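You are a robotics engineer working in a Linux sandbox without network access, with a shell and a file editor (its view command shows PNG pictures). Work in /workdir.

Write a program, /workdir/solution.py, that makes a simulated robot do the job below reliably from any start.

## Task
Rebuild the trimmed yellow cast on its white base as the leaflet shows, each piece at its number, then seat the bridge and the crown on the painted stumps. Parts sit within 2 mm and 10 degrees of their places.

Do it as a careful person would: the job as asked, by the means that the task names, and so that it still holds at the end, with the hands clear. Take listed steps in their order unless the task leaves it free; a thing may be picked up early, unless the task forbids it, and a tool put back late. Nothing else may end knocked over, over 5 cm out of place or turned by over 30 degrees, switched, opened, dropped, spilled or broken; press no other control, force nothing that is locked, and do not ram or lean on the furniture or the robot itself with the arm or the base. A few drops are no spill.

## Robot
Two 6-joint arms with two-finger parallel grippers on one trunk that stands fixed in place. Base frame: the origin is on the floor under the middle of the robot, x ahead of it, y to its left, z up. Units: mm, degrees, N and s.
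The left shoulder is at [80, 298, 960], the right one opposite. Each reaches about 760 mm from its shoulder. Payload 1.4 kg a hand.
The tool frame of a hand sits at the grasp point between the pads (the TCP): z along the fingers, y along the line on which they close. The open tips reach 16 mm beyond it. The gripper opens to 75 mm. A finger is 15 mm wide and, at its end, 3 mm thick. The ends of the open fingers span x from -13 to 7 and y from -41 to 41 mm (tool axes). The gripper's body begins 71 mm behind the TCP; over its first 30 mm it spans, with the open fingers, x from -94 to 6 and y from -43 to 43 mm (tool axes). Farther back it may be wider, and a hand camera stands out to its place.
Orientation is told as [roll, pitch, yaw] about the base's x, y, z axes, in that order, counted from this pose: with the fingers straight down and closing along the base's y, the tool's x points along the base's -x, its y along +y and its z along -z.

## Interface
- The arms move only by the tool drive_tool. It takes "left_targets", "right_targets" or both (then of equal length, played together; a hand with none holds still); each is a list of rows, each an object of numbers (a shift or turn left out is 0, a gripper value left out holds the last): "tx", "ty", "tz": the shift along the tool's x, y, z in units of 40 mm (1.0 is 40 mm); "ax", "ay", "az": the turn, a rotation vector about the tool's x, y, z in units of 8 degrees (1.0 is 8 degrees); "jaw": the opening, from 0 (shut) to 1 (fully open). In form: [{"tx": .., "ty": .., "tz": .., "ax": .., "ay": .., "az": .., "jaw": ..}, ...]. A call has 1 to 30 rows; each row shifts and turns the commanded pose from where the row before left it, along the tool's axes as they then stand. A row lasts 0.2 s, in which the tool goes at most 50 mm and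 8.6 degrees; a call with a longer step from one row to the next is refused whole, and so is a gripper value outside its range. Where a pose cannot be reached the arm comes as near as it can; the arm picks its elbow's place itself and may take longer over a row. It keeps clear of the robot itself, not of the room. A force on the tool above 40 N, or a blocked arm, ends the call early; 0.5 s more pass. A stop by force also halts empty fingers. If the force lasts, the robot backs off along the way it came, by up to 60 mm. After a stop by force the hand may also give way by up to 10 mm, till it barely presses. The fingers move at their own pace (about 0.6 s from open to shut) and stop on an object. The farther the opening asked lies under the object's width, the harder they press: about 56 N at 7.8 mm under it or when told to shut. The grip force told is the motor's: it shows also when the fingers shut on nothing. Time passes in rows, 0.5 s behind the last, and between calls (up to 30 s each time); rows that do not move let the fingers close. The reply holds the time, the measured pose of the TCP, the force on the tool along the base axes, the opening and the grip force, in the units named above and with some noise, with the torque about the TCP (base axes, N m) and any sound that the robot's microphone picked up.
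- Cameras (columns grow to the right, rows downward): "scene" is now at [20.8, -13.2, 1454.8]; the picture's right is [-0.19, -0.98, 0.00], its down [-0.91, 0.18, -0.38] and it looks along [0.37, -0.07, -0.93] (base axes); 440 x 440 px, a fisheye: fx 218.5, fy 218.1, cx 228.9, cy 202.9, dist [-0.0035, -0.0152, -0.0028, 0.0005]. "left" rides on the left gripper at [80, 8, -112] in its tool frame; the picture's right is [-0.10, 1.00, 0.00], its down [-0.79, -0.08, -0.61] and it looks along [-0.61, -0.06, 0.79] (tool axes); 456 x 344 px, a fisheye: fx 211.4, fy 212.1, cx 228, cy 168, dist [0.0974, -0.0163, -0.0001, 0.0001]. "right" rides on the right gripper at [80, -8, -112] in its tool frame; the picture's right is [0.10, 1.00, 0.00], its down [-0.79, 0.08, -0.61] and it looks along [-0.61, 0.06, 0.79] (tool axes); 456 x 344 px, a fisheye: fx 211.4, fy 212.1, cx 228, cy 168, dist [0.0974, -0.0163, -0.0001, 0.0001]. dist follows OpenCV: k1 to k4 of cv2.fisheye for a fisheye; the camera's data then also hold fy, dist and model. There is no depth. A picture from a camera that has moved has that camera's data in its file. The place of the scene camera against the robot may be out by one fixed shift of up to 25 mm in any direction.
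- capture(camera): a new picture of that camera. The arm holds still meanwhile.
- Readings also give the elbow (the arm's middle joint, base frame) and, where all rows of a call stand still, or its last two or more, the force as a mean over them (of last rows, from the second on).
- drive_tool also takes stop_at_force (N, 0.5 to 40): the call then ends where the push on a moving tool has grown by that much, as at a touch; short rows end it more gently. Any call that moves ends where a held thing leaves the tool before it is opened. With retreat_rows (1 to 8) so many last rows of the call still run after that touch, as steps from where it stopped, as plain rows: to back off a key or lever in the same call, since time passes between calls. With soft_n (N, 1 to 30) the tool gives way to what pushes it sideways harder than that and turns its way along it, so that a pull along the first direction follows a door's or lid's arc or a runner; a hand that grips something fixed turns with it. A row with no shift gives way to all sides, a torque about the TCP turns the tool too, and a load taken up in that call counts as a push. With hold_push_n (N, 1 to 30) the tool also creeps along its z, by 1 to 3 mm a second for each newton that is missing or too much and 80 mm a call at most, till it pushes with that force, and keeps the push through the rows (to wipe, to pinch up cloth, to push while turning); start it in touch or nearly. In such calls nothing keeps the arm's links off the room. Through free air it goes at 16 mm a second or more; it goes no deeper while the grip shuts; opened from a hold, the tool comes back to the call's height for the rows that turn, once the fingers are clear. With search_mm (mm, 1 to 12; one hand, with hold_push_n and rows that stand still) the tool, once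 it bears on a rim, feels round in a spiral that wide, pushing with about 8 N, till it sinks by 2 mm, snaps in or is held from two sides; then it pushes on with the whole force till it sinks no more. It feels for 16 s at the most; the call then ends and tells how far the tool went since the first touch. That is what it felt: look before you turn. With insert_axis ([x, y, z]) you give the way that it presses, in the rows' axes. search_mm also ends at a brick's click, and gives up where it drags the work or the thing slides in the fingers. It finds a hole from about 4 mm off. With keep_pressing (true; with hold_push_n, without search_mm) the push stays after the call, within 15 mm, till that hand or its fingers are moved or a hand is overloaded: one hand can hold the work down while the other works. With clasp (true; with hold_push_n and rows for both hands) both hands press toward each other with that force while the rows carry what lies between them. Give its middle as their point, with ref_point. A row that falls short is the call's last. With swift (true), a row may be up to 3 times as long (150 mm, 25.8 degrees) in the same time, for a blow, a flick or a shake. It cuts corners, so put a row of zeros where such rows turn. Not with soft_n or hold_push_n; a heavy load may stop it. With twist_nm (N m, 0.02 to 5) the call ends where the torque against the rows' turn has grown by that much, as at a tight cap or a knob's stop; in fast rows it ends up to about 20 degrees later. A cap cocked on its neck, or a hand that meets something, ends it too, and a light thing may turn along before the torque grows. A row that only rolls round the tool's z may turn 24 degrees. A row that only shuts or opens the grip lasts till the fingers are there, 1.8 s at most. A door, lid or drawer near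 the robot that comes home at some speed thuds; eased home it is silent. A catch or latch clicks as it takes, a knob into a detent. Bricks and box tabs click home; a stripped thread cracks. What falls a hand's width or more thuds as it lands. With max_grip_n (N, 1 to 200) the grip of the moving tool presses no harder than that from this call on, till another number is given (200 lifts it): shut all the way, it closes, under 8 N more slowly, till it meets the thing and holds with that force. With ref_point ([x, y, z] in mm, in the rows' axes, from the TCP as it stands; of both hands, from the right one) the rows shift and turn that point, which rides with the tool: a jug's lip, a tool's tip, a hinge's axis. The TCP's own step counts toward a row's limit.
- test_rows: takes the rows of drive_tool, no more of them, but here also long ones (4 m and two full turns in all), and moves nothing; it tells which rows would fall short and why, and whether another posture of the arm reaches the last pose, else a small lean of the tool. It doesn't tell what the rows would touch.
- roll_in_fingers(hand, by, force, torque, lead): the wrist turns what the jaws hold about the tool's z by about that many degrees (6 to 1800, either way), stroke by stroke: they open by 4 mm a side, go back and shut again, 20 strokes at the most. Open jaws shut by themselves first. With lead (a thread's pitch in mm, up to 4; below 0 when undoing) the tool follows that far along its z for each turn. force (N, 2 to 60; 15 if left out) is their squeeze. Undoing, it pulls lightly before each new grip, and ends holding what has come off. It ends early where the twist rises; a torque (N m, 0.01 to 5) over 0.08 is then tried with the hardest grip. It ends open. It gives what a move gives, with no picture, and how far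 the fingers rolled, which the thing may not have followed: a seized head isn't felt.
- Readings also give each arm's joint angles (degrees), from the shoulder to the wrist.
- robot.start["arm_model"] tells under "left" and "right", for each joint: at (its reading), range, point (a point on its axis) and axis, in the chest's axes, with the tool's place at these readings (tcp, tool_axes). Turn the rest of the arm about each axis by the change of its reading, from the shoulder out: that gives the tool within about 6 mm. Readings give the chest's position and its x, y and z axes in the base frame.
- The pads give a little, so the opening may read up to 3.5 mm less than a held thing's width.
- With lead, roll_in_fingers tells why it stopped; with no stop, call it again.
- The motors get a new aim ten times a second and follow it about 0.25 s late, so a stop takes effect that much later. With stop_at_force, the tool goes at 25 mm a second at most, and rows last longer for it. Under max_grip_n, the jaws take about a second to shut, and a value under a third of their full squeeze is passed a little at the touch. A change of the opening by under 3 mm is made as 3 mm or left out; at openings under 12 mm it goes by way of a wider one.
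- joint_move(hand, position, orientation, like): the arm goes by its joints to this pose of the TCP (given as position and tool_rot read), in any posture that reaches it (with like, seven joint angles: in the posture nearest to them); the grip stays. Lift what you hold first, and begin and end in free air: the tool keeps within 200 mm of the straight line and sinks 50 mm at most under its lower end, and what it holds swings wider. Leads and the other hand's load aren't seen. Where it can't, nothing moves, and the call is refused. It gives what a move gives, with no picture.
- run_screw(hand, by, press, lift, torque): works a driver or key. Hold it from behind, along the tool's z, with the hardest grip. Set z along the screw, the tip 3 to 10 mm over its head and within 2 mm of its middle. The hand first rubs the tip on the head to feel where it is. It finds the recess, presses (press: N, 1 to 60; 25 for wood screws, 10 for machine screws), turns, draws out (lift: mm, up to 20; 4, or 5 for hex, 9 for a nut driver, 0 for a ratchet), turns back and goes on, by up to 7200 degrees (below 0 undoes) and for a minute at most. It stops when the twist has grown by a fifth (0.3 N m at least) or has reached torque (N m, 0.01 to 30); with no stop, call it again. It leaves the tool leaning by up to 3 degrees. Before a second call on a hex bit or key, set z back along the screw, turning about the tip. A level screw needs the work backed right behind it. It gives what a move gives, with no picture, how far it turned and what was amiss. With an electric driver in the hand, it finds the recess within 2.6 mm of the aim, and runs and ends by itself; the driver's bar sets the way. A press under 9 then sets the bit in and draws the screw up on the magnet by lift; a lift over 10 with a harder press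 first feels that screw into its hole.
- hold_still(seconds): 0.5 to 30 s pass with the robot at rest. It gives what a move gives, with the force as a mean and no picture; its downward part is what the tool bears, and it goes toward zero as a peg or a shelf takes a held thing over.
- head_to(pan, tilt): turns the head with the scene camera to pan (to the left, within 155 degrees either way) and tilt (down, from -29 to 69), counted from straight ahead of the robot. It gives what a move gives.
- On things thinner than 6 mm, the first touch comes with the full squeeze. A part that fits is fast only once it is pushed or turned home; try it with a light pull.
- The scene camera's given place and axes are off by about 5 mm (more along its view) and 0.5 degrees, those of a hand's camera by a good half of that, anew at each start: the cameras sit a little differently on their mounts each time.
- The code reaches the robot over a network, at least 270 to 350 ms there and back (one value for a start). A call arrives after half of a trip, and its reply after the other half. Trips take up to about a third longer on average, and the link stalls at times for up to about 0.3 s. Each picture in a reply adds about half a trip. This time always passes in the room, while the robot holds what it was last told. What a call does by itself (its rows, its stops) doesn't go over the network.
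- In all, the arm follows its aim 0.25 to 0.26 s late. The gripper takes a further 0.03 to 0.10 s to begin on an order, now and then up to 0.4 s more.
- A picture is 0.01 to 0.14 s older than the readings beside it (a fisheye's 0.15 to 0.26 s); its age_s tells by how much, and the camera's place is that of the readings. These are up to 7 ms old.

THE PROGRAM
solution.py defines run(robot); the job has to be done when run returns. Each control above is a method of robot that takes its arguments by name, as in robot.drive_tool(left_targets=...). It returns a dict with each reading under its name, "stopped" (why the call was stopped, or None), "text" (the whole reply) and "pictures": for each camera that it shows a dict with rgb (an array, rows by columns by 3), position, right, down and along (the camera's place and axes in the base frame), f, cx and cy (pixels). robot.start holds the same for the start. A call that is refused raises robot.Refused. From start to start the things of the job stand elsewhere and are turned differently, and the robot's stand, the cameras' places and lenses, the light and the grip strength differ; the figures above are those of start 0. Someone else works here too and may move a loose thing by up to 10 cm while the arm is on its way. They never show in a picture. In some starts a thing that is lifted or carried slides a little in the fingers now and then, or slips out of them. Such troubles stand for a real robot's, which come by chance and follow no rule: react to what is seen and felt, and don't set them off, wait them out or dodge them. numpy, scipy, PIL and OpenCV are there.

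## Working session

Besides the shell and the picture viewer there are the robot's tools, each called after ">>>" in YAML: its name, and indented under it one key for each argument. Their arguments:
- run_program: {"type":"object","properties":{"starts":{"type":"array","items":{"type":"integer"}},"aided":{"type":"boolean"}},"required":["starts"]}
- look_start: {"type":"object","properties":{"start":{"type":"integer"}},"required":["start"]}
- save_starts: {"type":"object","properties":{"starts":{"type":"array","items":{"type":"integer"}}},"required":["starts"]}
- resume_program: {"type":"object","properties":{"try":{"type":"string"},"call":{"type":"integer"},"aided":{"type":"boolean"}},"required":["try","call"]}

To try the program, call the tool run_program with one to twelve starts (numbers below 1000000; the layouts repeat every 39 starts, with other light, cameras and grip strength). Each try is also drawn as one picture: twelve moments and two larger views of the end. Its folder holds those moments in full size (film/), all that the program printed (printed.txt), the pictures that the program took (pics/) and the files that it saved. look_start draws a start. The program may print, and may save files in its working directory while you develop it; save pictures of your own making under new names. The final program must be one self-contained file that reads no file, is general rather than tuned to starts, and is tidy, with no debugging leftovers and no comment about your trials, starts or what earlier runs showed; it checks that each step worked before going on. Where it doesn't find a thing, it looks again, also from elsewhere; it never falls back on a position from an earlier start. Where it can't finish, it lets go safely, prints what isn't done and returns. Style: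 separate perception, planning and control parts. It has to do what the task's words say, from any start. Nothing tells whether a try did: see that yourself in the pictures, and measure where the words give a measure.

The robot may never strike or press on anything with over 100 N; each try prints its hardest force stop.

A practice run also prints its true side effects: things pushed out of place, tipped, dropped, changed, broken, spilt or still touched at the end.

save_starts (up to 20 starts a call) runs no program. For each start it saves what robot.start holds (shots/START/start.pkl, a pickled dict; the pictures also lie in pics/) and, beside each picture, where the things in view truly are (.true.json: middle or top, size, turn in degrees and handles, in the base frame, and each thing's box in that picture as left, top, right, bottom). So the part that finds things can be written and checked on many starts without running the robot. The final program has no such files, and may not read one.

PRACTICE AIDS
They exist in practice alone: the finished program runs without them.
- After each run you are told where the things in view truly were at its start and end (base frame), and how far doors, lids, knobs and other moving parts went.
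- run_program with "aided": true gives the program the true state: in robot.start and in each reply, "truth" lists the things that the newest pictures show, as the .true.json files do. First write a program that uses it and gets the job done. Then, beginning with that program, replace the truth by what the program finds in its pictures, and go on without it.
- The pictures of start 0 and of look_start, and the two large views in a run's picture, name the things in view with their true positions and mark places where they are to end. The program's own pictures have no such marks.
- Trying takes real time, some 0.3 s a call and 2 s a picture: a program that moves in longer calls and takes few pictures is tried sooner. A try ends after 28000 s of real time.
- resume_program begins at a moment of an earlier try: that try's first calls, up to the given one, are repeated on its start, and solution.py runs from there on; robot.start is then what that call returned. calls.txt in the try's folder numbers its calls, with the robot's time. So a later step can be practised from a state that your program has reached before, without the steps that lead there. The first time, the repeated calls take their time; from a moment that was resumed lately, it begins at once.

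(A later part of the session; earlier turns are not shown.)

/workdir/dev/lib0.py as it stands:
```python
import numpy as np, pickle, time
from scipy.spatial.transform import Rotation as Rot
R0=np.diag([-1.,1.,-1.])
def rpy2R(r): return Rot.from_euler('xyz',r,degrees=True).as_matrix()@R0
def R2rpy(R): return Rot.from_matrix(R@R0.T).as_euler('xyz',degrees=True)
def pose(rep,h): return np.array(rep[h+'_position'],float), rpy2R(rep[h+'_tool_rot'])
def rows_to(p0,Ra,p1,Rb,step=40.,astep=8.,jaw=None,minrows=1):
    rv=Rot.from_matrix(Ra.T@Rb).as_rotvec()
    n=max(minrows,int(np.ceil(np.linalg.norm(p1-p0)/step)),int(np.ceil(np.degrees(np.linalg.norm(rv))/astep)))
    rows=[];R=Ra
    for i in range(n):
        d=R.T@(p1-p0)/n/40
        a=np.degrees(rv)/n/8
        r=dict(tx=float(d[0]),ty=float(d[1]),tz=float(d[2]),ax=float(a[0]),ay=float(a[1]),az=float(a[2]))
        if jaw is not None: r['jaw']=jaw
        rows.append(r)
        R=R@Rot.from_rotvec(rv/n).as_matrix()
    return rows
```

```bash
cd /workdir; ls -R runs/003_start5; cat runs/003_start5/calls.txt | cut -c1-300; grep -v '^right\|^chest\|^head' runs/003_start5/printed.txt | cut -c1-900
```

```text
runs/003_start5:
calls.txt
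film
film.png
pics
printed.txt
solution.py

runs/003_start5/film:
00_0s.png
01_0s.png
02_0s.png
03_6s.png
04_6s.png
05_6s.png
06_6s.png
07_6s.png
08_6s.png
09_9s.png
10_9s.png
11_9s.png

runs/003_start5/pics:
000_left.json
000_left.png
000_right.json
000_right.png
000_scene.json
000_scene.png
009_left.json
009_left.png
1 0.9 s drive_tool
2 1.9 s drive_tool
3 3.0 s drive_tool
4 4.0 s drive_tool
5 5.0 s drive_tool
6 6.0 s drive_tool
7 7.8 s hold_still
8 8.2 s capture
9 8.6 s test_rows
dict_keys(['stopped', 'text', 'time', 'left_position', 'left_tool_rot', 'left_contact_force', 'left_ft_torque', 'left_width', 'left_grip_force', 'left_joint angles', 'left_elbow', 'right_position', 'right_tool_rot', 'right_contact_force', 'right_ft_torque', 'right_width', 'right_grip_force', 'right_joint angles', 'right_elbow', 'chest position', 'chest axes', 'head pan, tilt', 'truth', 'pictures', 'arm_model'])
[{'name': 'white cast base', 'centre': [467.0, 113.0, 767.0], 'size': [100.0, 100.0, 54.0], 'yaw': -132.0, 'tilt': 0, 'foot_top_z': [740.0, 794.0]}, {'name': 'red die', 'centre': [252.0, 52.0, 754.0], 'size': [10.0, 14.0, 28.0], 'yaw': -119.0, 'tilt': 0, 'foot_top_z': [740.0, 768.0]}, {'name': 'gap piece', 'centre': [420.0, 264.0, 751.0], 'size': [11.0, 14.0, 22.0], 'yaw': 113.0, 'tilt': 0, 'foot_top_z': [740.0, 762.0]}, {'name': 'blue die', 'centre': [467.0, 228.0, 754.0], 'size': [8.0, 14.0, 28.0], 'yaw': 32.0, 'tilt': 0, 'foot_top_z': [740.0, 768.0]}, {'name': 'short front piece', 'centre': [358.0, 145.0, 760.0], 'size': [31.0, 16.0, 31.0], 'yaw': -45.0, 'tilt': 0, 'foot_top_z': [745.0, 776.0]}, {'name': 'long front piece', 'centre': [535.0, -156.0, 755.0], 'size': [38.0, 18.0, 31.0], 'yaw': 154.0, 'tilt': 0, 'foot_top_z': [740.0, 771.0]}, {'name': 'green die', 'centre': [378.0, 60.0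,
['Refused', 'start']
cmd [330.  342.4 958.5] [-0.3 -0.5 -0.6] real 0.6
time: 0.9
left_position: [330.5, 342.1, 961.4]
left_tool_rot: [-0.3, -0.8, -0.7]
left_contact_force: [0.7, 0.4, 0.7]
left_ft_torque: [0.01, 0.04, 0.0]
left_width: 75.0
left_grip_force: 0.1
left_joint angles: [-7.7, 9.3, 0.0, 98.6, 71.3, 89.6, -8.4]
left_elbow: [122.0, 308.0, 1221.1]
left joints allow a turn about the tool's z of: [110.0, -130.0]
dict_keys(['stopped', 'text', 'time', 'left_position', 'left_tool_rot', 'left_contact_force', 'left_ft_torque', 'left_width', 'left_grip_force', 'left_joint angles', 'left_elbow', 'right_position', 'right_tool_rot', 'right_contact_force', 'right_ft_torque', 'right_width', 'right_grip_force', 'right_joint angles', 'right_elbow', "left joints allow a turn about the tool's z of", 'chest position', 'chest axes', 'head pan, tilt', 'truth', 'pictures']) dict_keys([])
cmd [330.  342.4 958.5] [-0.3 -0.5 -0.6] real 0.61
time: 1.9
left_position: [330.4, 342.3, 961.3]
left_tool_rot: [-0.3, -0.8, -0.6]
left_contact_force: [0.1, 0.4, 1.1]
left_mean force: [0.46, 0.09, 0.75]
left_ft_torque: [0.02, 0.0, -0.01]
left_width: 75.0
left_grip_force: 0.0
left_joint angles: [-7.8, 9.3, 0.0, 98.6, 71.3, 89.6, -8.4]
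left_elbow: [122.0, 308.0, 1221.1]
left joints allow a turn about the tool's z of: [110.0, -130.0]
dict_keys(['stopped', 'text', 'time', 'left_position', 'left_tool_rot', 'left_contact_force', 'left_mean force', 'left_ft_torque', 'left_width', 'left_grip_force', 'left_joint angles', 'left_elbow', 'right_position', 'right_tool_rot', 'right_contact_force', 'right_mean force', 'right_ft_torque', 'right_width', 'right_grip_force', 'right_joint angles', 'right_elbow', "left joints allow a turn about the tool's z of", 'chest position', 'chest axes', 'head pan, tilt', 'truth', 'pictures']) dict_keys([])
cmd [330.  342.4 958.5] [-0.3 -0.5 -0.6] real 0.59
time: 3.0
left_position: [330.4, 342.3, 961.2]
left_tool_rot: [-0.3, -0.8, -0.6]
left_contact_force: [0.4, 0.6, 0.2]
left_mean force: [0.5, 0.08, 0.23]
left_ft_torque: [0.03, 0.03, -0.01]
left_width: 75.0
left_grip_force: 0.0
left_joint angles: [-7.8, 9.3, 0.0, 98.7, 71.3, 89.6, -8.4]
left_elbow: [122.0, 308.0, 1221.1]
left joints allow a turn about the tool's z of: [110.0, -130.0]
dict_keys(['stopped', 'text', 'time', 'left_position', 'left_tool_rot', 'left_contact_force', 'left_mean force', 'left_ft_torque', 'left_width', 'left_grip_force', 'left_joint angles', 'left_elbow', 'right_position', 'right_tool_rot', 'right_contact_force', 'right_mean force', 'right_ft_torque', 'right_width', 'right_grip_force', 'right_joint angles', 'right_elbow', "left joints allow a turn about the tool's z of", 'chest position', 'chest axes', 'head pan, tilt', 'truth', 'pictures']) dict_keys([])
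cmd [330.  342.4 958.5] [-0.3 -0.5 -0.6] real 0.59
time: 4.0
left_position: [330.3, 342.3, 961.2]
left_tool_rot: [-0.3, -0.8, -0.6]
left_contact_force: [-0.5, 0.6, 1.3]
left_mean force: [0.8, -0.19, 0.78]
left_ft_torque: [0.01, 0.02, -0.02]
left_width: 75.0
left_grip_force: 0.0
left_joint angles: [-7.8, 9.3, 0.0, 98.7, 71.3, 89.6, -8.4]
left_elbow: [122.0, 308.0, 1221.1]
left joints allow a turn about the tool's z of: [110.0, -130.0]
dict_keys(['stopped', 'text', 'time', 'left_position', 'left_tool_rot', 'left_contact_force', 'left_mean force', 'left_ft_torque', 'left_width', 'left_grip_force', 'left_joint angles', 'left_elbow', 'right_position', 'right_tool_rot', 'right_contact_force', 'right_mean force', 'right_ft_torque', 'right_width', 'right_grip_force', 'right_joint angles', 'right_elbow', "left joints allow a turn about the tool's z of", 'chest position', 'chest axes', 'head pan, tilt', 'truth', 'pictures']) dict_keys([])
cmd [360.  342.4 958.5] [-0.3 -0.5 -0.6] real 0.63
time: 5.0
left_position: [357.5, 343.5, 959.0]
left_tool_rot: [-0.3, -0.8, -0.6]
left_contact_force: [-2.3, -0.2, -1.1]
left_ft_torque: [0.02, 0.0, -0.02]
left_width: 75.0
left_grip_force: 0.1
left_joint angles: [-7.4, 15.2, 0.0, 92.0, 72.1, 89.6, -8.0]
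left_elbow: [148.1, 311.1, 1214.9]
left joints allow a turn about the tool's z of: [110.0, -130.0]
dict_keys(['stopped', 'text', 'time', 'left_position', 'left_tool_rot', 'left_contact_force', 'left_ft_torque', 'left_width', 'left_grip_force', 'left_joint angles', 'left_elbow', 'right_position', 'right_tool_rot', 'right_contact_force', 'right_ft_torque', 'right_width', 'right_grip_force', 'right_joint angles', 'right_elbow', "left joints allow a turn about the tool's z of", 'chest position', 'chest axes', 'head pan, tilt', 'truth', 'pictures']) dict_keys([])
cmd [330.  342.4 958.5] [-0.3 -0.5 -0.6] real 0.63
time: 6.0
left_position: [331.3, 341.6, 957.5]
left_tool_rot: [-0.4, -0.1, -0.5]
left_contact_force: [2.6, -0.1, 0.5]
left_ft_torque: [-0.03, -0.04, 0.01]
left_width: 75.0
left_grip_force: 0.1
left_joint angles: [-7.7, 10.2, 0.0, 98.6, 71.2, 89.6, -8.1]
left_elbow: [126.0, 309.1, 1220.0]
left joints allow a turn about the tool's z of: [110.0, -130.0]
dict_keys(['stopped', 'text', 'time', 'left_position', 'left_tool_rot', 'left_contact_force', 'left_ft_torque', 'left_width', 'left_grip_force', 'left_joint angles', 'left_elbow', 'right_position', 'right_tool_rot', 'right_contact_force', 'right_ft_torque', 'right_width', 'right_grip_force', 'right_joint angles', 'right_elbow', "left joints allow a turn about the tool's z of", 'chest position', 'chest axes', 'head pan, tilt', 'truth', 'pictures']) dict_keys([])
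time: 7.8
left_position: [330.6, 341.3, 957.1]
left_tool_rot: [-0.4, 0.0, -0.5]
left_contact_force: [0.8, 0.2, 0.5]
left_mean force: [1.38, -0.11, 0.73]
left_ft_torque: [0.01, -0.01, 0.02]
left_width: 75.0
left_grip_force: 0.1
left_joint angles: [-7.6, 10.1, 0.0, 98.7, 71.2, 89.6, -8.1]
left_elbow: [126.0, 309.1, 1220.0]
taken dict_keys(['stopped', 'text', 'taken', 'truth', 'pictures']) 0.9149105548858643
{'stopped': None, 'text': 'left hand would fall short: row 1 (row 1: joint 4 at its end (1 is at the shoulder); short by 660.0 mm and 0.0 degrees; no clear posture reaches the last pose from here)', 'left hand would fall short': 'row 1 (row 1: joint 4 at its end (1 is at the shoulder); short by 660.0 mm and 0.0 degrees; no clear posture reaches the last pose from here)', 'truth': [{'name': 'white cast base', 'centre': [467.0, 113.0, 767.0], 'size': [100.0, 100.0, 54.0], 'yaw': -132.0, 'tilt': 0, 'foot_top_z': [740.0, 794.0]}, {'name': 'red die', 'centre': [252.0, 52.0, 754.0], 'size': [10.0, 14.0, 28.0], 'yaw': -119.0, 'tilt': 0, 'foot_top_z': [740.0, 768.0]}, {'name': 'gap piece', 'centre': [420.0, 264.0, 751.0], 'size': [11.0, 14.0, 22.0], 'yaw': 113.0, 'tilt': 0, 'foot_top_z': [740.0, 762.0]}, {'name': 'blue die', 'centre': [467.0, 228.0, 754.0], 'size': [8.0, 14.0, 28.0], 'yaw': 32.0
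```

View /workdir/runs/003_start5/film.png

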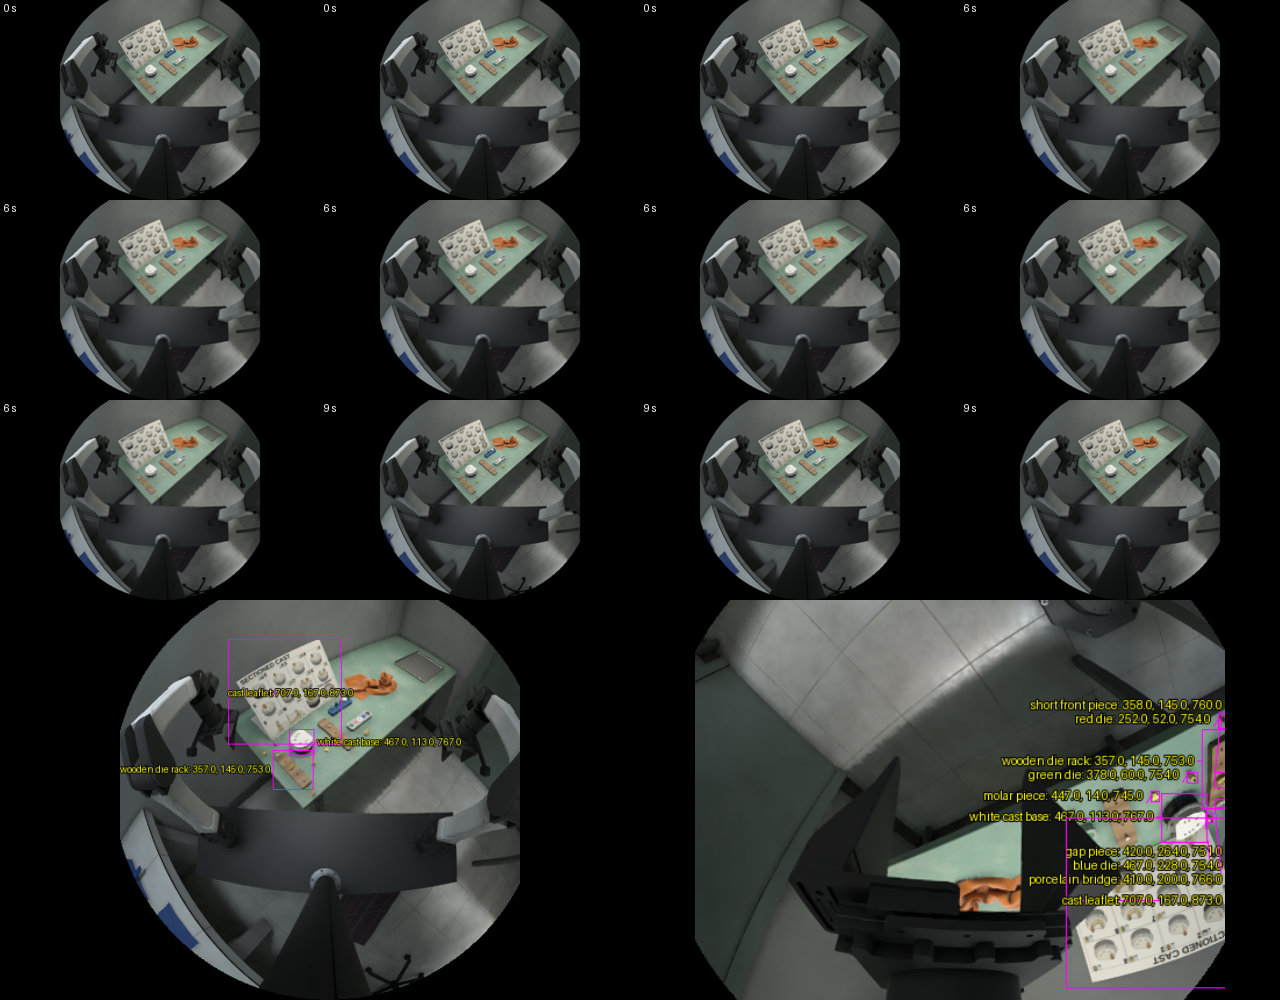

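```bash
cd /workdir; cat >> dev/lib0.py <<'E'
CAM={'left':np.array([80.,8,-112]),'right':np.array([80.,-8,-112])}
class Arm:
    def __init__(s,robot,h):
        s.robot=robot;s.h=h;s.p,s.R=pose(robot.start,h);s.rep=robot.start
    def go(s,p,R,jaw=None,step=45.,astep=8.,minrows=1,**k):
        rows=rows_to(s.p,s.R,np.array(p,float),R,jaw=jaw,step=step,astep=astep,minrows=minrows)
        for i in range(0,len(rows),30):
            s.rep=s.robot.drive_tool(**{s.h+'_targets':rows[i:i+30]},**k)
        s.p=np.array(p,float);s.R=R
        q,Q=pose(s.rep,s.h)
        print(s.h,'cmd',s.p.round(1),R2rpy(R).round(1),'err',(q-s.p).round(1),np.degrees(Rot.from_matrix(Q@R.T).as_rotvec()).round(1),s.rep['stopped'],s.rep[s.h+'_contact_force'],s.rep[s.h+'_joint angles'])
        return s.rep
    def snap(s):
        r=s.robot.capture(camera=s.h)
        return r
E
cat dev/lib0.py > solution.py; cat >> solution.py <<'E'
def run(robot):
    T={t['name']:t for t in robot.start['truth']}
    L=Arm(robot,'left'); Rr=Arm(robot,'right')
    lf=T['cast leaflet']; c=np.array(lf['centre']); y=np.radians(lf['yaw'])
    ex=np.array([np.cos(y),np.sin(y),0]); ey=np.array([-np.sin(y),np.cos(y),0])
    def view(A,tgt,yaw,pitch,d,off):
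        R=rpy2R([0,pitch,yaw])
        # target lies in direction off degrees from tool z toward the fingers
        v=R@np.array([-np.sin(np.radians(off)),0,np.cos(np.radians(off))])
        cam=tgt-d*v
        A.go(cam-R@CAM[A.h],R); A.snap()
    L.go(L.p,L.R,jaw=0.0,minrows=4)
    Rr.go(Rr.p,Rr.R,jaw=0.0,minrows=4)
    yaw=lf['yaw']+90
    Rr.go([380,-200,980],rpy2R([0,-30,yaw]))
    for u,z in [(0,0),(140,70),(140,-30),(40,70),(40,-30),(-50,70),(-50,-30),(-140,70),(-140,-30),(-140,-100),(-40,-100)]:
        tgt=c+ex*u+np.array([0,0,z])+ey*(z*0.55-20)
        view(Rr,tgt,yaw,-45,330 if u==0 else 200,15)
E
```

```text
(no output)
```

>>> run_program:
  starts: [5]
  aided: true

```text
start 5: the program ran to its end; ended at 29 s after 25 calls; force stops 0; side effects: none; picture: runs/004_start5/film.png
truly, at the start (base frame, mm): white cast base middle [467.0, 113.0, 767.0], turned -132.0 degrees; red die middle [252.0, 52.0, 754.0], turned -119.0 degrees; gap piece middle [420.0, 264.0, 751.0], turned 113.0 degrees; blue die middle [467.0, 228.0, 754.0], turned 32.0 degrees; short front piece middle [358.0, 145.0, 760.0], turned -45.0 degrees; long front piece middle [535.0, -156.0, 755.0], turned 154.0 degrees; green die middle [378.0, 60.0, 754.0], turned 174.0 degrees; molar piece middle [447.0, 14.0, 745.0], turned 144.0 degrees; porcelain bridge middle [410.0, 200.0, 766.0], turned -45.0 degrees; wooden die rack middle [357.0, 145.0, 753.0], turned -45.0 degrees; cast leaflet middle [707.0, 167.0, 873.0], turned -44.0 degrees
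truly, at the end (base frame, mm): white cast base middle [467.0, 113.0, 767.0], turned -132.0 degrees; red die middle [252.0, 52.0, 754.0], turned -119.0 degrees; gap piece middle [420.0, 264.0, 751.0], turned 113.0 degrees; blue die middle [467.0, 228.0, 754.0], turned 32.0 degrees; short front piece middle [358.0, 145.0, 760.0], turned -45.0 degrees; long front piece middle [535.0, -156.0, 755.0], turned 154.0 degrees; green die middle [378.0, 60.0, 754.0], turned 174.0 degrees; molar piece middle [447.0, 14.0, 745.0], turned 144.0 degrees; porcelain bridge middle [410.0, 200.0, 766.0], turned -45.0 degrees; porcelain crown middle [554.0, 2.0, 766.0], turned -45.0 degrees; wooden die rack middle [357.0, 145.0, 753.0], turned -45.0 degrees; wooden die rack middle [527.0, -25.0, 753.0], turned -45.0 degrees; blue polishing lens middle [650.0, -6.0, 764.0], turned -45.0 degrees; black sanding drum middle [669.0, -25.0, 767.0], turned -45.0 degrees; bur stand middle [603.0, -130.0, 751.0], turned -45.0 degrees; cast leaflet middle [707.0, 167.0, 873.0], turned -44.0 degrees
left cmd [330.  342.4 978.5] [-0.3 -0.5 -0.6] err [ 0.  -0.1  0. ] [-0.   0.  -0.1] None [-1.0, -0.3, 0.5] [-7.8, 9.3, 0.0, 94.8, 75.5, 89.6, -8.4]
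right cmd [ 306.6 -385.9  974.9] [-0.6  0.1 -0.3] err [0.2 0.3 0. ] [0.  0.1 0.1] None [-0.8, -0.3, 0.1] [-16.1, 6.8, 0.0, 98.6, 74.6, 90.6, -15.9]
right cmd [ 380. -200.  980.] [  0. -30.  46.] err [ 1.1 -2.3  0.3] [-0.2  0.5 -0.9] None [-0.1, -0.4, 0.4] [12.9, -1.2, 0.0, 107.4, 48.4, 74.6, -28.6]
right cmd [ 583.1   50.3 1015.4] [ -0. -45.  46.] err [-22.5 -29.1  -7.2] [-1.5  1.9  0.1] None [-1.5, -0.9, -0.5] [30.6, 57.9, 0.0, 18.6, 61.9, 79.4, -11.4]
right cmd [ 788.8   61.7 1020.4] [ -0. -45.  46.] err [-224.9  -38.8  -20.9] [-1.7  2.  -0. ] None [1.6, 1.4, -0.2] [30.5, 59.8, 0.0, 16.9, 62.0, 79.4, -11.3]
right cmd [750.6  22.1 920.4] [ -0. -45.  46.] err [-227.2  -36.    -7.1] [-1.   0.7 -0.3] None [1.3, 1.1, 1.1] [29.3, 34.3, 0.0, 83.1, 19.9, 78.8, -12.1]
right cmd [ 716.9  131.1 1020.4] [ -0. -45.  46.] err [-225.2  -37.1   -4.5] [-0.4  0.3  0.3] None [-4.2, -2.7, -0.8] [41.7, 44.7, 0.0, 42.9, 48.1, 86.9, -3.3]
right cmd [678.7  91.6 920.4] [ -0. -45.  46.] err [-227.3  -34.9   -9. ] [-1.1  1.2  0.3] None [1.6, 1.4, 0.5] [41.6, 30.7, 0.0, 89.3, 16.7, 86.7, -3.4]
right cmd [ 652.1  193.7 1020.4] [ -0. -45.  46.] err [-225.4  -38.8   -6.1] [-0.7  0.7  0.3] None [-2.4, -3.1, -1.9] [51.9, 45.3, 0.0, 41.7, 49.0, 93.9, 4.1]
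right cmd [613.9 154.1 920.4] [ -0. -45.  46.] err [-225.8  -38.1  -11.6] [-1.5  1.3  0.2] None [1.6, 2.1, -0.2] [52.8, 31.2, 0.0, 88.8, 17.1, 94.5, 4.8]
right cmd [ 587.4  256.2 1020.4] [ -0. -45.  46.] err [-2.257e+02 -3.890e+01  1.000e-01] [0.2 0.4 0.3] None [-0.7, -1.7, 0.0] [61.9, 57.4, 0.0, 17.8, 60.9, 100.7, 11.5]
right cmd [549.2 216.6 920.4] [ -0. -45.  46.] err [-226.7  -39.8  -14.8] [-2.   1.5  0.2] None [2.2, 3.1, -0.4] [63.8, 35.7, 0.0, 82.0, 21.2, 102.0, 12.9]
right cmd [522.4 188.9 850.4] [ -0. -45.  46.] err [-229.3  -40.6  -12.4] [-1.9  1.5  0.3] None [0.9, 2.0, -1.1] [65.6, 33.7, 0.0, 102.0, 3.4, 103.2, 14.4]
right cmd [594.4 119.5 850.4] [ -0. -45.  46.] err [-232.2  -38.3  -11.7] [-1.8  1.5 -0.4] None [1.1, 1.3, -1.1] [52.8, 29.5, 0.0, 109.2, -1.2, 94.9, 5.2]
```

```bash
cd /workdir; cat > dev/mont.py <<'E'
import sys,cv2,numpy as np,glob
# usage: mont.py out cols scale rot files...
out,cols,sc,rot=sys.argv[1],int(sys.argv[2]),float(sys.argv[3]),int(sys.argv[4])
ims=[]
for f in sys.argv[5:]:
    im=cv2.imread(f)
    if rot: im=im[::-1,::-1].copy()
    im=cv2.resize(im,None,fx=sc,fy=sc,interpolation=cv2.INTER_CUBIC)
    cv2.putText(im,f.split('/')[-1][:-4],(5,18),0,0.55,(0,255,255),1)
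    ims.append(im)
h=max(i.shape[0] for i in ims);w=max(i.shape[1] for i in ims)
ims=[cv2.copyMakeBorder(i,0,h-i.shape[0],0,w-i.shape[1],0) for i in ims]
while len(ims)%cols: ims.append(np.zeros_like(ims[0]))
cv2.imwrite(out,np.vstack([np.hstack(ims[i:i+cols]) for i in range(0,len(ims),cols)]))
E
ls runs/004_start5/pics/*.png; python3 dev/mont.py dev/a.png 4 1 1 $(ls runs/004_start5/pics/0*right.png | tail -n +2)
```

```text
runs/004_start5/pics/000_left.png
runs/004_start5/pics/000_right.png
runs/004_start5/pics/000_scene.png
runs/004_start5/pics/006_right.png
runs/004_start5/pics/008_right.png
runs/004_start5/pics/011_right.png
runs/004_start5/pics/013_right.png
runs/004_start5/pics/015_right.png
runs/004_start5/pics/018_right.png
runs/004_start5/pics/020_right.png
runs/004_start5/pics/022_right.png
runs/004_start5/pics/025_right.png
runs/004_start5/pics/027_right.png
runs/004_start5/pics/029_right.png
```

View /workdir/dev/a.png

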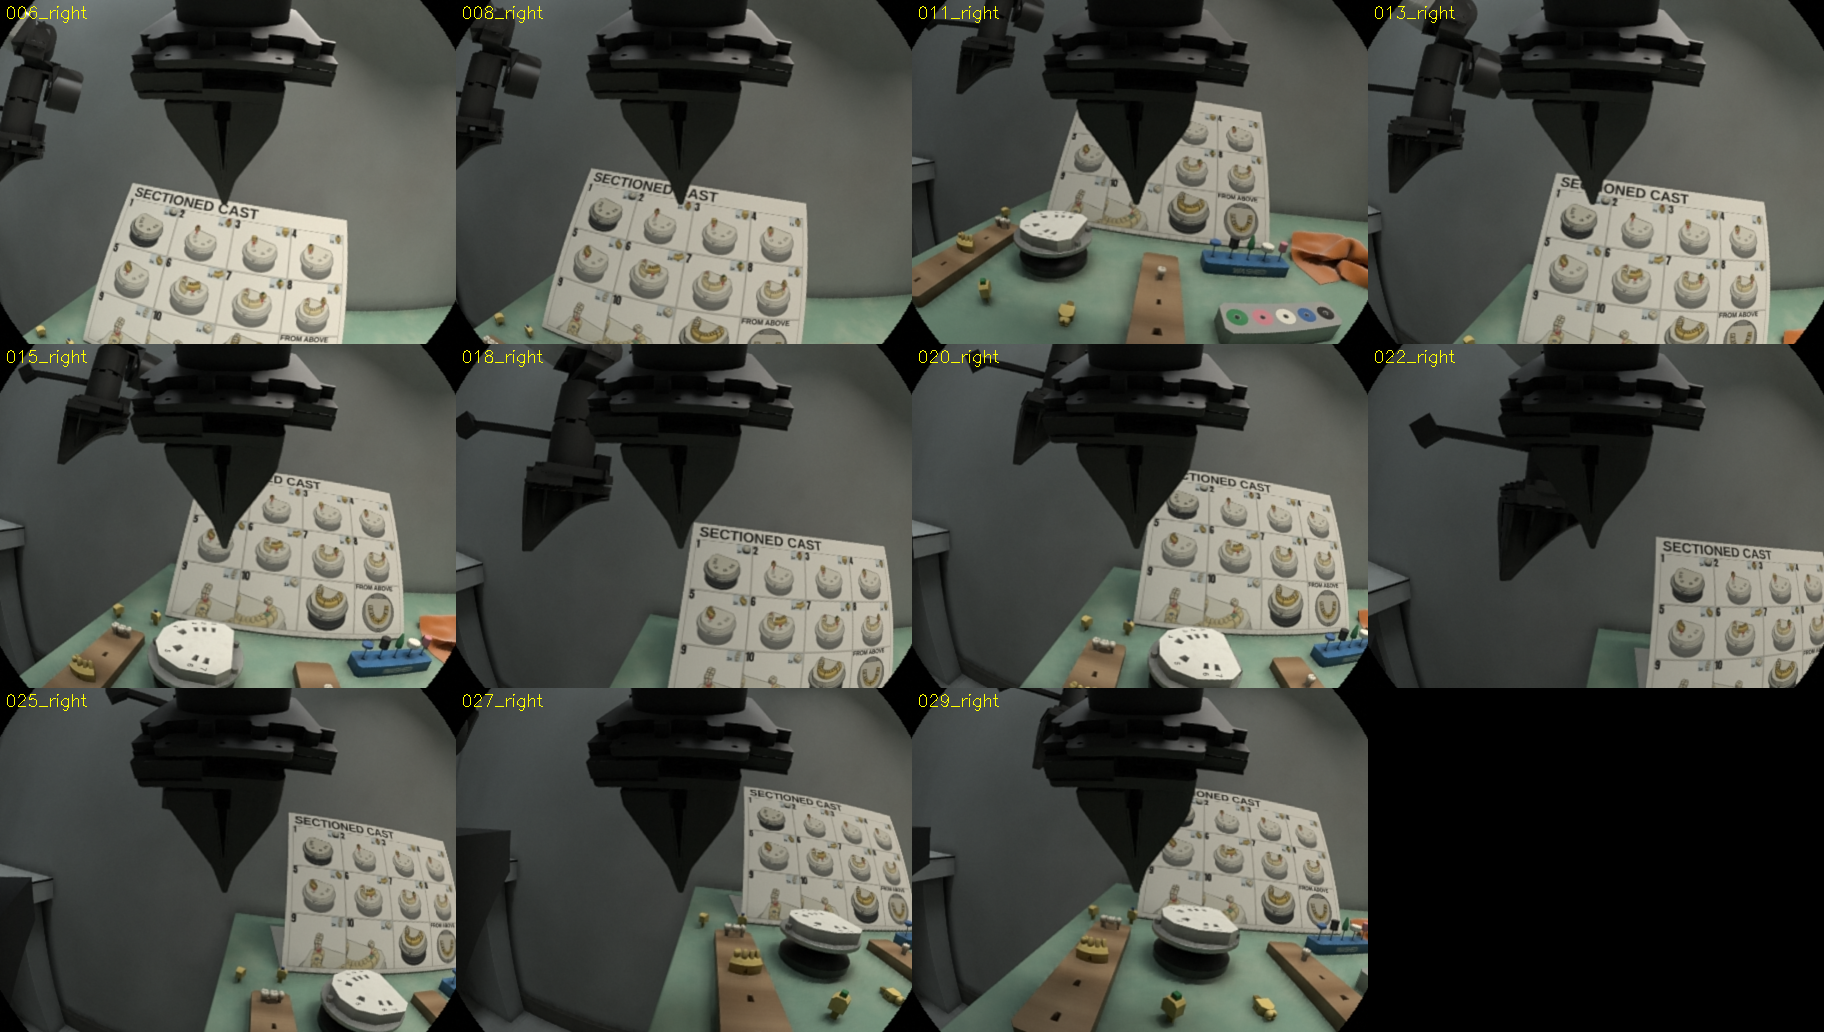

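```bash
cd /workdir; cat >> dev/lib0.py <<'E'
class Kin:
    def __init__(s,start,h):
        m=start['arm_model'][h]; idx=[0,1,3,4,5,6]
        s.q0=np.array(m['at'])[idx]; s.rng=np.array(m['range'])[idx]
        c=np.array(start['chest position'])
        s.pt=np.array(m['point'])[idx]+c; s.ax=np.array(m['axis'])[idx]
        s.ax/=np.linalg.norm(s.ax,axis=1)[:,None]
        s.tcp=np.array(m['tcp'])+c; s.R=Rot.from_matrix(np.array(m['tool_axes']).T).as_matrix()
    def fk(s,q):
        R=np.eye(3);t=np.zeros(3);P=[];A=[]
        for i in range(6):
            P.append(R@s.pt[i]+t);A.append(R@s.ax[i])
            Q=Rot.from_rotvec(s.ax[i]*np.radians(q[i]-s.q0[i])).as_matrix()
            t=t+R@(s.pt[i]-Q@s.pt[i]);R=R@Q
        return R@s.tcp+t,R@s.R,np.array(P),np.array(A)
    def ik(s,p,R,q=None):
        q=np.array(s.q0 if q is None else q,float)
        for it in range(60):
            t,Q,P,A=s.fk(q)
            e=np.r_[p-t,200*Rot.from_matrix(R@Q.T).as_rotvec()]
            if np.linalg.norm(e)<0.01: break
            J=np.vstack([np.cross(A,t-P).T,200*A.T])
            d=np.degrees(np.linalg.solve(J.T@J+25*np.eye(6),J.T@e))
            q=np.clip(q+d/max(1,np.abs(d).max()/20),s.rng[:,0],s.rng[:,1])
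        return q,np.linalg.norm(e)
def joints(rep,h): return np.array(rep[h+'_joint angles'])[[0,1,3,4,5,6]]
E
cat > dev/t.py <<'E'
import sys; sys.path.insert(0,'dev')
from lib0 import *
import json
np.set_printoptions(suppress=True,precision=1,linewidth=160)
for s in range(3):
    st=pickle.load(open(f'shots/{s}/start.pkl','rb'))
    K=Kin(st,'left')
    print(K.fk(np.array([0,0,90,90,90,0.]))[0:3])
st=pickle.load(open(f'shots/5/start.pkl','rb'))
K=Kin(st,'left')
t,R,_,_=K.fk(np.array([-7.4, 15.2, 92.0, 72.1, 89.6, -8.0]));print(t,R2rpy(R))
K=Kin(st,'right')
t,R,_,_=K.fk(np.array([52.8, 29.5, 109.2, -1.2, 94.9, 5.2]));print(t,R2rpy(R), np.array([594.4,119.5,850.4])+[-232.2,-38.3,-11.7])
for h in ['left','right']:
  K=Kin(st,h)
  for z in [760,820,900]:
    for yaw in [-90,0,90]:
        ok=[x for x in range(150,800,10) if K.ik(np.array([x,298 if h=='left' else -298,z]),rpy2R([0,0,yaw]))[1]<0.1]
        print(h,z,yaw,ok[0],ok[-1])
E
python3 dev/t.py
```

```text
(array([ 281. ,  299.9, 1043.8]), array([[-1., -0., -0.],
       [-0.,  1.,  0.],
       [ 0.,  0., -1.]]), array([[  60. ,  299.9,  919.2],
       [  80. ,  299.8,  960.1],
       [  80. ,  299.9, 1224.1],
       [ 325. ,  299.9, 1284. ],
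       [ 364.5,  299.9, 1210.1],
       [ 325. ,  299.9, 1174.7]]))
(array([ 281. ,  300. , 1043.6]), array([[-1., -0., -0.],
       [-0.,  1.,  0.],
       [ 0.,  0., -1.]]), array([[  60. ,  300. ,  919. ],
       [  79.9,  300. ,  959.9],
       [  80. ,  300. , 1223.9],
       [ 325. ,  300. , 1283.9],
       [ 364.5,  300. , 1209.8],
       [ 325. ,  300. , 1174.6]]))
(array([ 281.1,  299.9, 1043.8]), array([[-1.,  0.,  0.],
       [ 0.,  1.,  0.],
       [-0.,  0., -1.]]), array([[  60. ,  299.9,  919.2],
       [  80. ,  299.9,  960.1],
       [  80. ,  299.9, 1224.1],
       [ 325. ,  299.8, 1284.2],
       [ 364.5,  299.9, 1210.1],
       [ 325. ,  299.8, 1174.8]]))
[357.4 343.4 958.8] [-0.3 -0.8 -0.6]
[362.5  81.2 838.7] [ -0.1 -42.7  45.7] [362.2  81.2 838.7]
left 760 -90 150 590
left 760 0 150 550
left 760 90 150 590
left 820 -90 150 580
left 820 0 150 540
left 820 90 150 580
left 900 -90 150 550
left 900 0 150 510
left 900 90 150 550
right 760 -90 150 590
right 760 0 150 550
right 760 90 150 590
right 820 -90 150 580
right 820 0 150 540
right 820 90 150 580
right 900 -90 150 550
right 900 0 150 510
right 900 90 150 550
```

```bash
cd /workdir; cat >> dev/lib0.py <<'E'
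def viewpose(h,tgt,yaw,pitch,d,off,roll=0):
    R=rpy2R([roll,pitch,yaw])
    v=R@np.array([-np.sin(np.radians(off)),0,np.cos(np.radians(off))])
    return np.array(tgt)-d*v-R@CAM[h],R
E
cat > dev/t.py <<'E'
import sys; sys.path.insert(0,'dev')
from lib0 import *
np.set_printoptions(suppress=True,precision=1,linewidth=160)
st=pickle.load(open(f'shots/5/start.pkl','rb'))
K=Kin(st,'left')
c=np.array([707.,167,873]);y=np.radians(-44)
ex=np.array([np.cos(y),np.sin(y),0]); ey=np.array([-np.sin(y),np.cos(y),0])
for u in [-150,-50,50,150]:
  for z in [70,-10,-90]:
    tgt=c+ex*u+np.array([0,0,z])+ey*(z*0.55-20)
    best=None
    for d in [130,150,170,200,230]:
      for yaw in [30,15,0,-15]:
        for pitch in [-45,-60,-75]:
          p,R=viewpose('left',tgt,yaw,pitch,d,15)
          q,e=K.ik(p,R)
          n=np.array([*(-ey[:2]*0.876),0.482])
          cl=(p+16*R[:,2]-tgt)@n
          if e<0.1 and cl>25 and q[2]>25 and best is None: best=(d,yaw,pitch,q,cl,p)
    print(u,z,tgt,best)
E
python3 dev/t.py
```

```text
-150 70 [612.  284.5 943. ] (150, 30, -75, array([ 14.7,  22.6, 104.7, -16.6, 132.8,  14.4]), np.float64(27.972362939825015), array([597.7, 267. , 991.3]))
-150 -10 [581.4 252.9 863. ] (150, 30, -75, array([ 20.2,  28.3, 116.9, -32.5, 137.9,  17.3]), np.float64(27.97236293982498), array([567.1, 235.4, 911.3]))
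-150 -90 [550.8 221.2 783. ] (150, 30, -75, array([ 26.2,  39.5, 122.7, -46.4, 143.4,  21.1]), np.float64(27.97236293982491), array([536.5, 203.7, 831.3]))
-50 70 [683.9 215.  943. ] (150, 30, -75, array([ 20.2,  41.9,  73.5,  -2.7, 137.9,  17.3]), np.float64(27.97236293982493), array([669.6, 197.6, 991.3]))
-50 -10 [653.3 183.4 863. ] (150, 30, -75, array([ 24.9,  44.8,  87.1, -17. , 142.2,  20.2]), np.float64(27.97236293982491), array([639. , 165.9, 911.3]))
-50 -90 [622.8 151.7 783. ] (150, 30, -75, array([ 29.8,  52.7,  93. , -27.6, 146.6,  24. ]), np.float64(27.97236293982498), array([608.5, 134.3, 831.3]))
50 70 [755.8 145.6 943. ] (150, 15, -75, array([ 21.1,  60.3,  41.4,   6.7, 124.7,  10.7]), np.float64(29.134333937750757), array([737.5, 132.4, 991.3]))
50 -10 [725.3 113.9 863. ] (150, 30, -75, array([ 28.1,  73.3,  31.8,  11.8, 145. ,  22.5]), np.float64(27.97236293982492), array([711. ,  96.4, 911.3]))
50 -90 [694.7  82.3 783. ] (150, 30, -75, array([ 32.2,  75.1,  45.7,  -0.9, 148.7,  26.2]), np.float64(27.97236293982499), array([680.4,  64.8, 831.3]))
150 70 [827.8  76.1 943. ] (200, -15, -75, array([17.5, 63.6, 35.9,  5.5, 92.4,  0.6]), np.float64(51.04404874869501), array([757. ,  86.8, 991.3]))
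150 -10 [797.2  44.5 863. ] (170, -15, -75, array([21.2, 70.8, 40. , -5.7, 96. ,  1.6]), np.float64(38.30325192862121), array([755.4,  47.4, 911.3]))
150 -90 [766.6  12.8 783. ] (150, -15, -75, array([ 24.9,  80.7,  38.4, -13.9,  99.6,   2.6]), np.float64(29.80938738190541), array([744.2,  10.5, 831.3]))
```

```bash
cd /workdir; cat dev/lib0.py > solution.py; cat >> solution.py <<'E'
def run(robot):
    L=Arm(robot,'left'); K=Kin(robot.start,'left')
    L.go(L.p,L.R,jaw=0.0,minrows=4)
    c=np.array([707.,167,873]);y=np.radians(-44)
    ex=np.array([np.cos(y),np.sin(y),0]); ey=np.array([-np.sin(y),np.cos(y),0])
    L.go([500,280,1000],rpy2R([0,-60,10]))
    for z,us in [(70,[-150,-50,50,150]),(-10,[150,50,-50,-150]),(-70,[-150,-50,50,150])]:
      for u in us:
        tgt=c+ex*u+np.array([0,0,z])+ey*(z*0.55-20)
        best=None
        for d in [130,150,170,200,230]:
          for yaw in [30,15,0,-15]:
            for pitch in [-45,-60,-75]:
              p,R=viewpose('left',tgt,yaw,pitch,d,15)
              q,e=K.ik(p,R)
              n=np.array([*(-ey[:2]*0.876),0.482])
              cl=(p+16*R[:,2]-tgt)@n
              if e<0.1 and cl>25 and q[2]>25 and best is None: best=(p,R)
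        L.go(*best); L.snap()
    L.go([500,200,950],rpy2R([0,-30,-20]))
    b=np.array([467,113,794.])
    for yaw,pitch,d,off in [(-25,0,170,12),(-25,-20,140,10),(-25,-40,100,10),(20,-30,110,10),(-70,-30,110,10),(-25,-55,90,8)]:
        p,R=viewpose('left',b,yaw,pitch,d,off)
        print(K.ik(p,R))
        L.go(p,R);L.snap()
E
```

```text
(no output)
```

>>> run_program:
  starts: [5]
  aided: true

```text
start 5: the program ran to its end; ended at 50 s after 39 calls; force stops 0; side effects: none; picture: runs/005_start5/film.png
truly, at the start (base frame, mm): white cast base middle [467.0, 113.0, 767.0], turned -132.0 degrees; red die middle [252.0, 52.0, 754.0], turned -119.0 degrees; gap piece middle [420.0, 264.0, 751.0], turned 113.0 degrees; blue die middle [467.0, 228.0, 754.0], turned 32.0 degrees; short front piece middle [358.0, 145.0, 760.0], turned -45.0 degrees; long front piece middle [535.0, -156.0, 755.0], turned 154.0 degrees; green die middle [378.0, 60.0, 754.0], turned 174.0 degrees; molar piece middle [447.0, 14.0, 745.0], turned 144.0 degrees; porcelain bridge middle [410.0, 200.0, 766.0], turned -45.0 degrees; wooden die rack middle [357.0, 145.0, 753.0], turned -45.0 degrees; cast leaflet middle [707.0, 167.0, 873.0], turned -44.0 degrees
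truly, at the end (base frame, mm): white cast base middle [568.0, 23.0, 767.0], turned -158.0 degrees; red die middle [252.0, 52.0, 754.0], turned -119.0 degrees; gap piece middle [420.0, 264.0, 751.0], turned 113.0 degrees; blue die middle [467.0, 228.0, 754.0], turned 32.0 degrees; short front piece middle [358.0, 145.0, 760.0], turned -45.0 degrees; long front piece middle [535.0, -156.0, 755.0], turned 154.0 degrees; green die middle [378.0, 60.0, 754.0], turned 174.0 degrees; molar piece middle [447.0, 14.0, 745.0], turned 144.0 degrees; porcelain bridge middle [410.0, 200.0, 766.0], turned -45.0 degrees; wooden die rack middle [543.0, -55.0, 753.0], turned -74.0 degrees; wooden die rack middle [357.0, 145.0, 753.0], turned -45.0 degrees; cast leaflet middle [717.0, 167.0, 873.0], turned -44.0 degrees; blue drying rack middle [690.0, -46.0, 749.0], turned -45.0 degrees; bur stand middle [603.0, -132.0, 751.0], turned -43.0 degrees
1.1, 0.0] [20.4, 29.3, 0.0, 116.1, -31.8, 138.1, 17.5]
left cmd [544.2 211.6 851.3] [ -0. -75.  30.] err [2.5 0.3 5.8] [-0.1 -0.1 -0.4] None [0.3, 0.4, 1.1] [24.4, 35.4, 0.0, 121.5, -42.4, 141.3, 19.7]
left cmd [616.1 142.2 851.3] [ -0. -75.  30.] err [-40.   47.8 -18.1] [16.9 17.   0.9] None [-11.2, 10.9, 5.9] [27.2, 48.2, 0.0, 95.3, -12.7, 149.1, 11.9]
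left cmd [688.   72.7 851.3] [ -0. -75.  30.] err [-22.1  42.7  -7.7] [13.8 12.6  1. ] None [-11.6, 9.4, 4.5] [29.6, 71.6, 0.0, 46.6, 10.4, 150.5, 15.6]
left cmd [751.8  18.5 851.3] [  0. -75. -15.] err [-1.4 -3.   9.7] [-0.2 -0.8 -0.1] None [-5.6, 2.7, 1.1] [24.3, 78.6, 0.0, 36.4, -10.6, 98.9, 2.3]
left cmd [500. 200. 950.] [ -0. -30. -20.] err [ 2.6 -1.6 -3.4] [ 0.  -0.1  0.3] None [0.2, 0.4, -1.0] [12.2, 22.6, 0.0, 87.2, 40.2, 86.3, -6.6]
(array([25.57002062, 81.55920262,  2.        , 88.        , 89.99474932,
        0.56550908]), np.float64(15.137020990351637))
left cmd [504.1  86.9 848.3] [  0.   0. -25.] err [ 1.1 10.2 18.3] [-2.2 -4.4  0.1] None [-1.8, 0.9, -0.3] [24.4, 69.2, 0.0, 21.7, 84.2, 89.7, -0.5]
(array([25.64211186, 45.22379801, 74.11068484, 40.67469853, 90.21232816,
        0.5983861 ]), np.float64(0.00030290761738789546))
left cmd [503.   87.4 837.4] [  0. -20. -25.] err [ 1.1 10.4 10.1] [-1.3 -2.9  0.5] None [2.3, -1.1, -0.4] [24.5, 40.9, 0.0, 79.9, 36.0, 90.0, 0.0]
(array([ 25.70767838,  35.42965109, 101.72695183,   2.85359178,
        90.44563415,   0.53824885]), np.float64(0.00015374717027674334))
left cmd [515.   81.8 823.9] [  0. -40. -25.] err [-0.6 11.4  5.9] [-0.8 -1.9  0.8] None [1.9, 0.2, -0.4] [24.6, 33.0, 0.0, 105.6, -0.6, 90.3, 0.2]
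(array([ 24.53970793,  42.82337848,  83.77535763,  31.0380773 ,
       110.52193501,  40.43262144]), np.float64(0.003636305881844674))
left cmd [521.  124.1 821.3] [  0. -30.  20.] err [-1.6  9.4 14.4] [-1.7 -3.6 -0.4] None [-1.9, 0.5, 0.1] [23.5, 37.3, 0.0, 91.0, 24.8, 109.8, 39.1]
(array([ 26.23812272,  40.44531898,  87.99567357,  28.93408787,
        69.76074706, -39.67688854]), np.float64(0.001573588022847393))
left cmd [478.1  59.  821.3] [  0. -30. -70.] err [ 0.8 14.5 13.2] [-1.4 -3.6  1.5] None [-2.0, 0.7, -1.0] [24.7, 35.3, 0.0, 94.6, 23.7, 70.0, -39.9]
(array([ 25.77355438,  30.54386962, 117.889128  , -23.42250791,
        90.62325322,   0.44108801]), np.float64(0.00017667330608725655))
left cmd [515.7  81.5 836.2] [ -0. -55. -25.] err [-1.1 13.7  6. ] [-0.7 -1.9  0. ] None [0.9, -0.1, -0.5] [24.1, 28.6, 0.0, 121.3, -27.0, 89.4, -0.6]
```

```bash
cd /workdir; F=($(ls runs/005_start5/pics/0*left.png | tail -n +2)); python3 dev/mont.py dev/a.png 2 2 1 ${F[@]:0:4}; python3 dev/mont.py dev/b.png 2 2 1 ${F[@]:4:4};  python3 dev/mont.py dev/c.png 2 2 1 ${F[@]:8:4}
```

```text
(no output)
```

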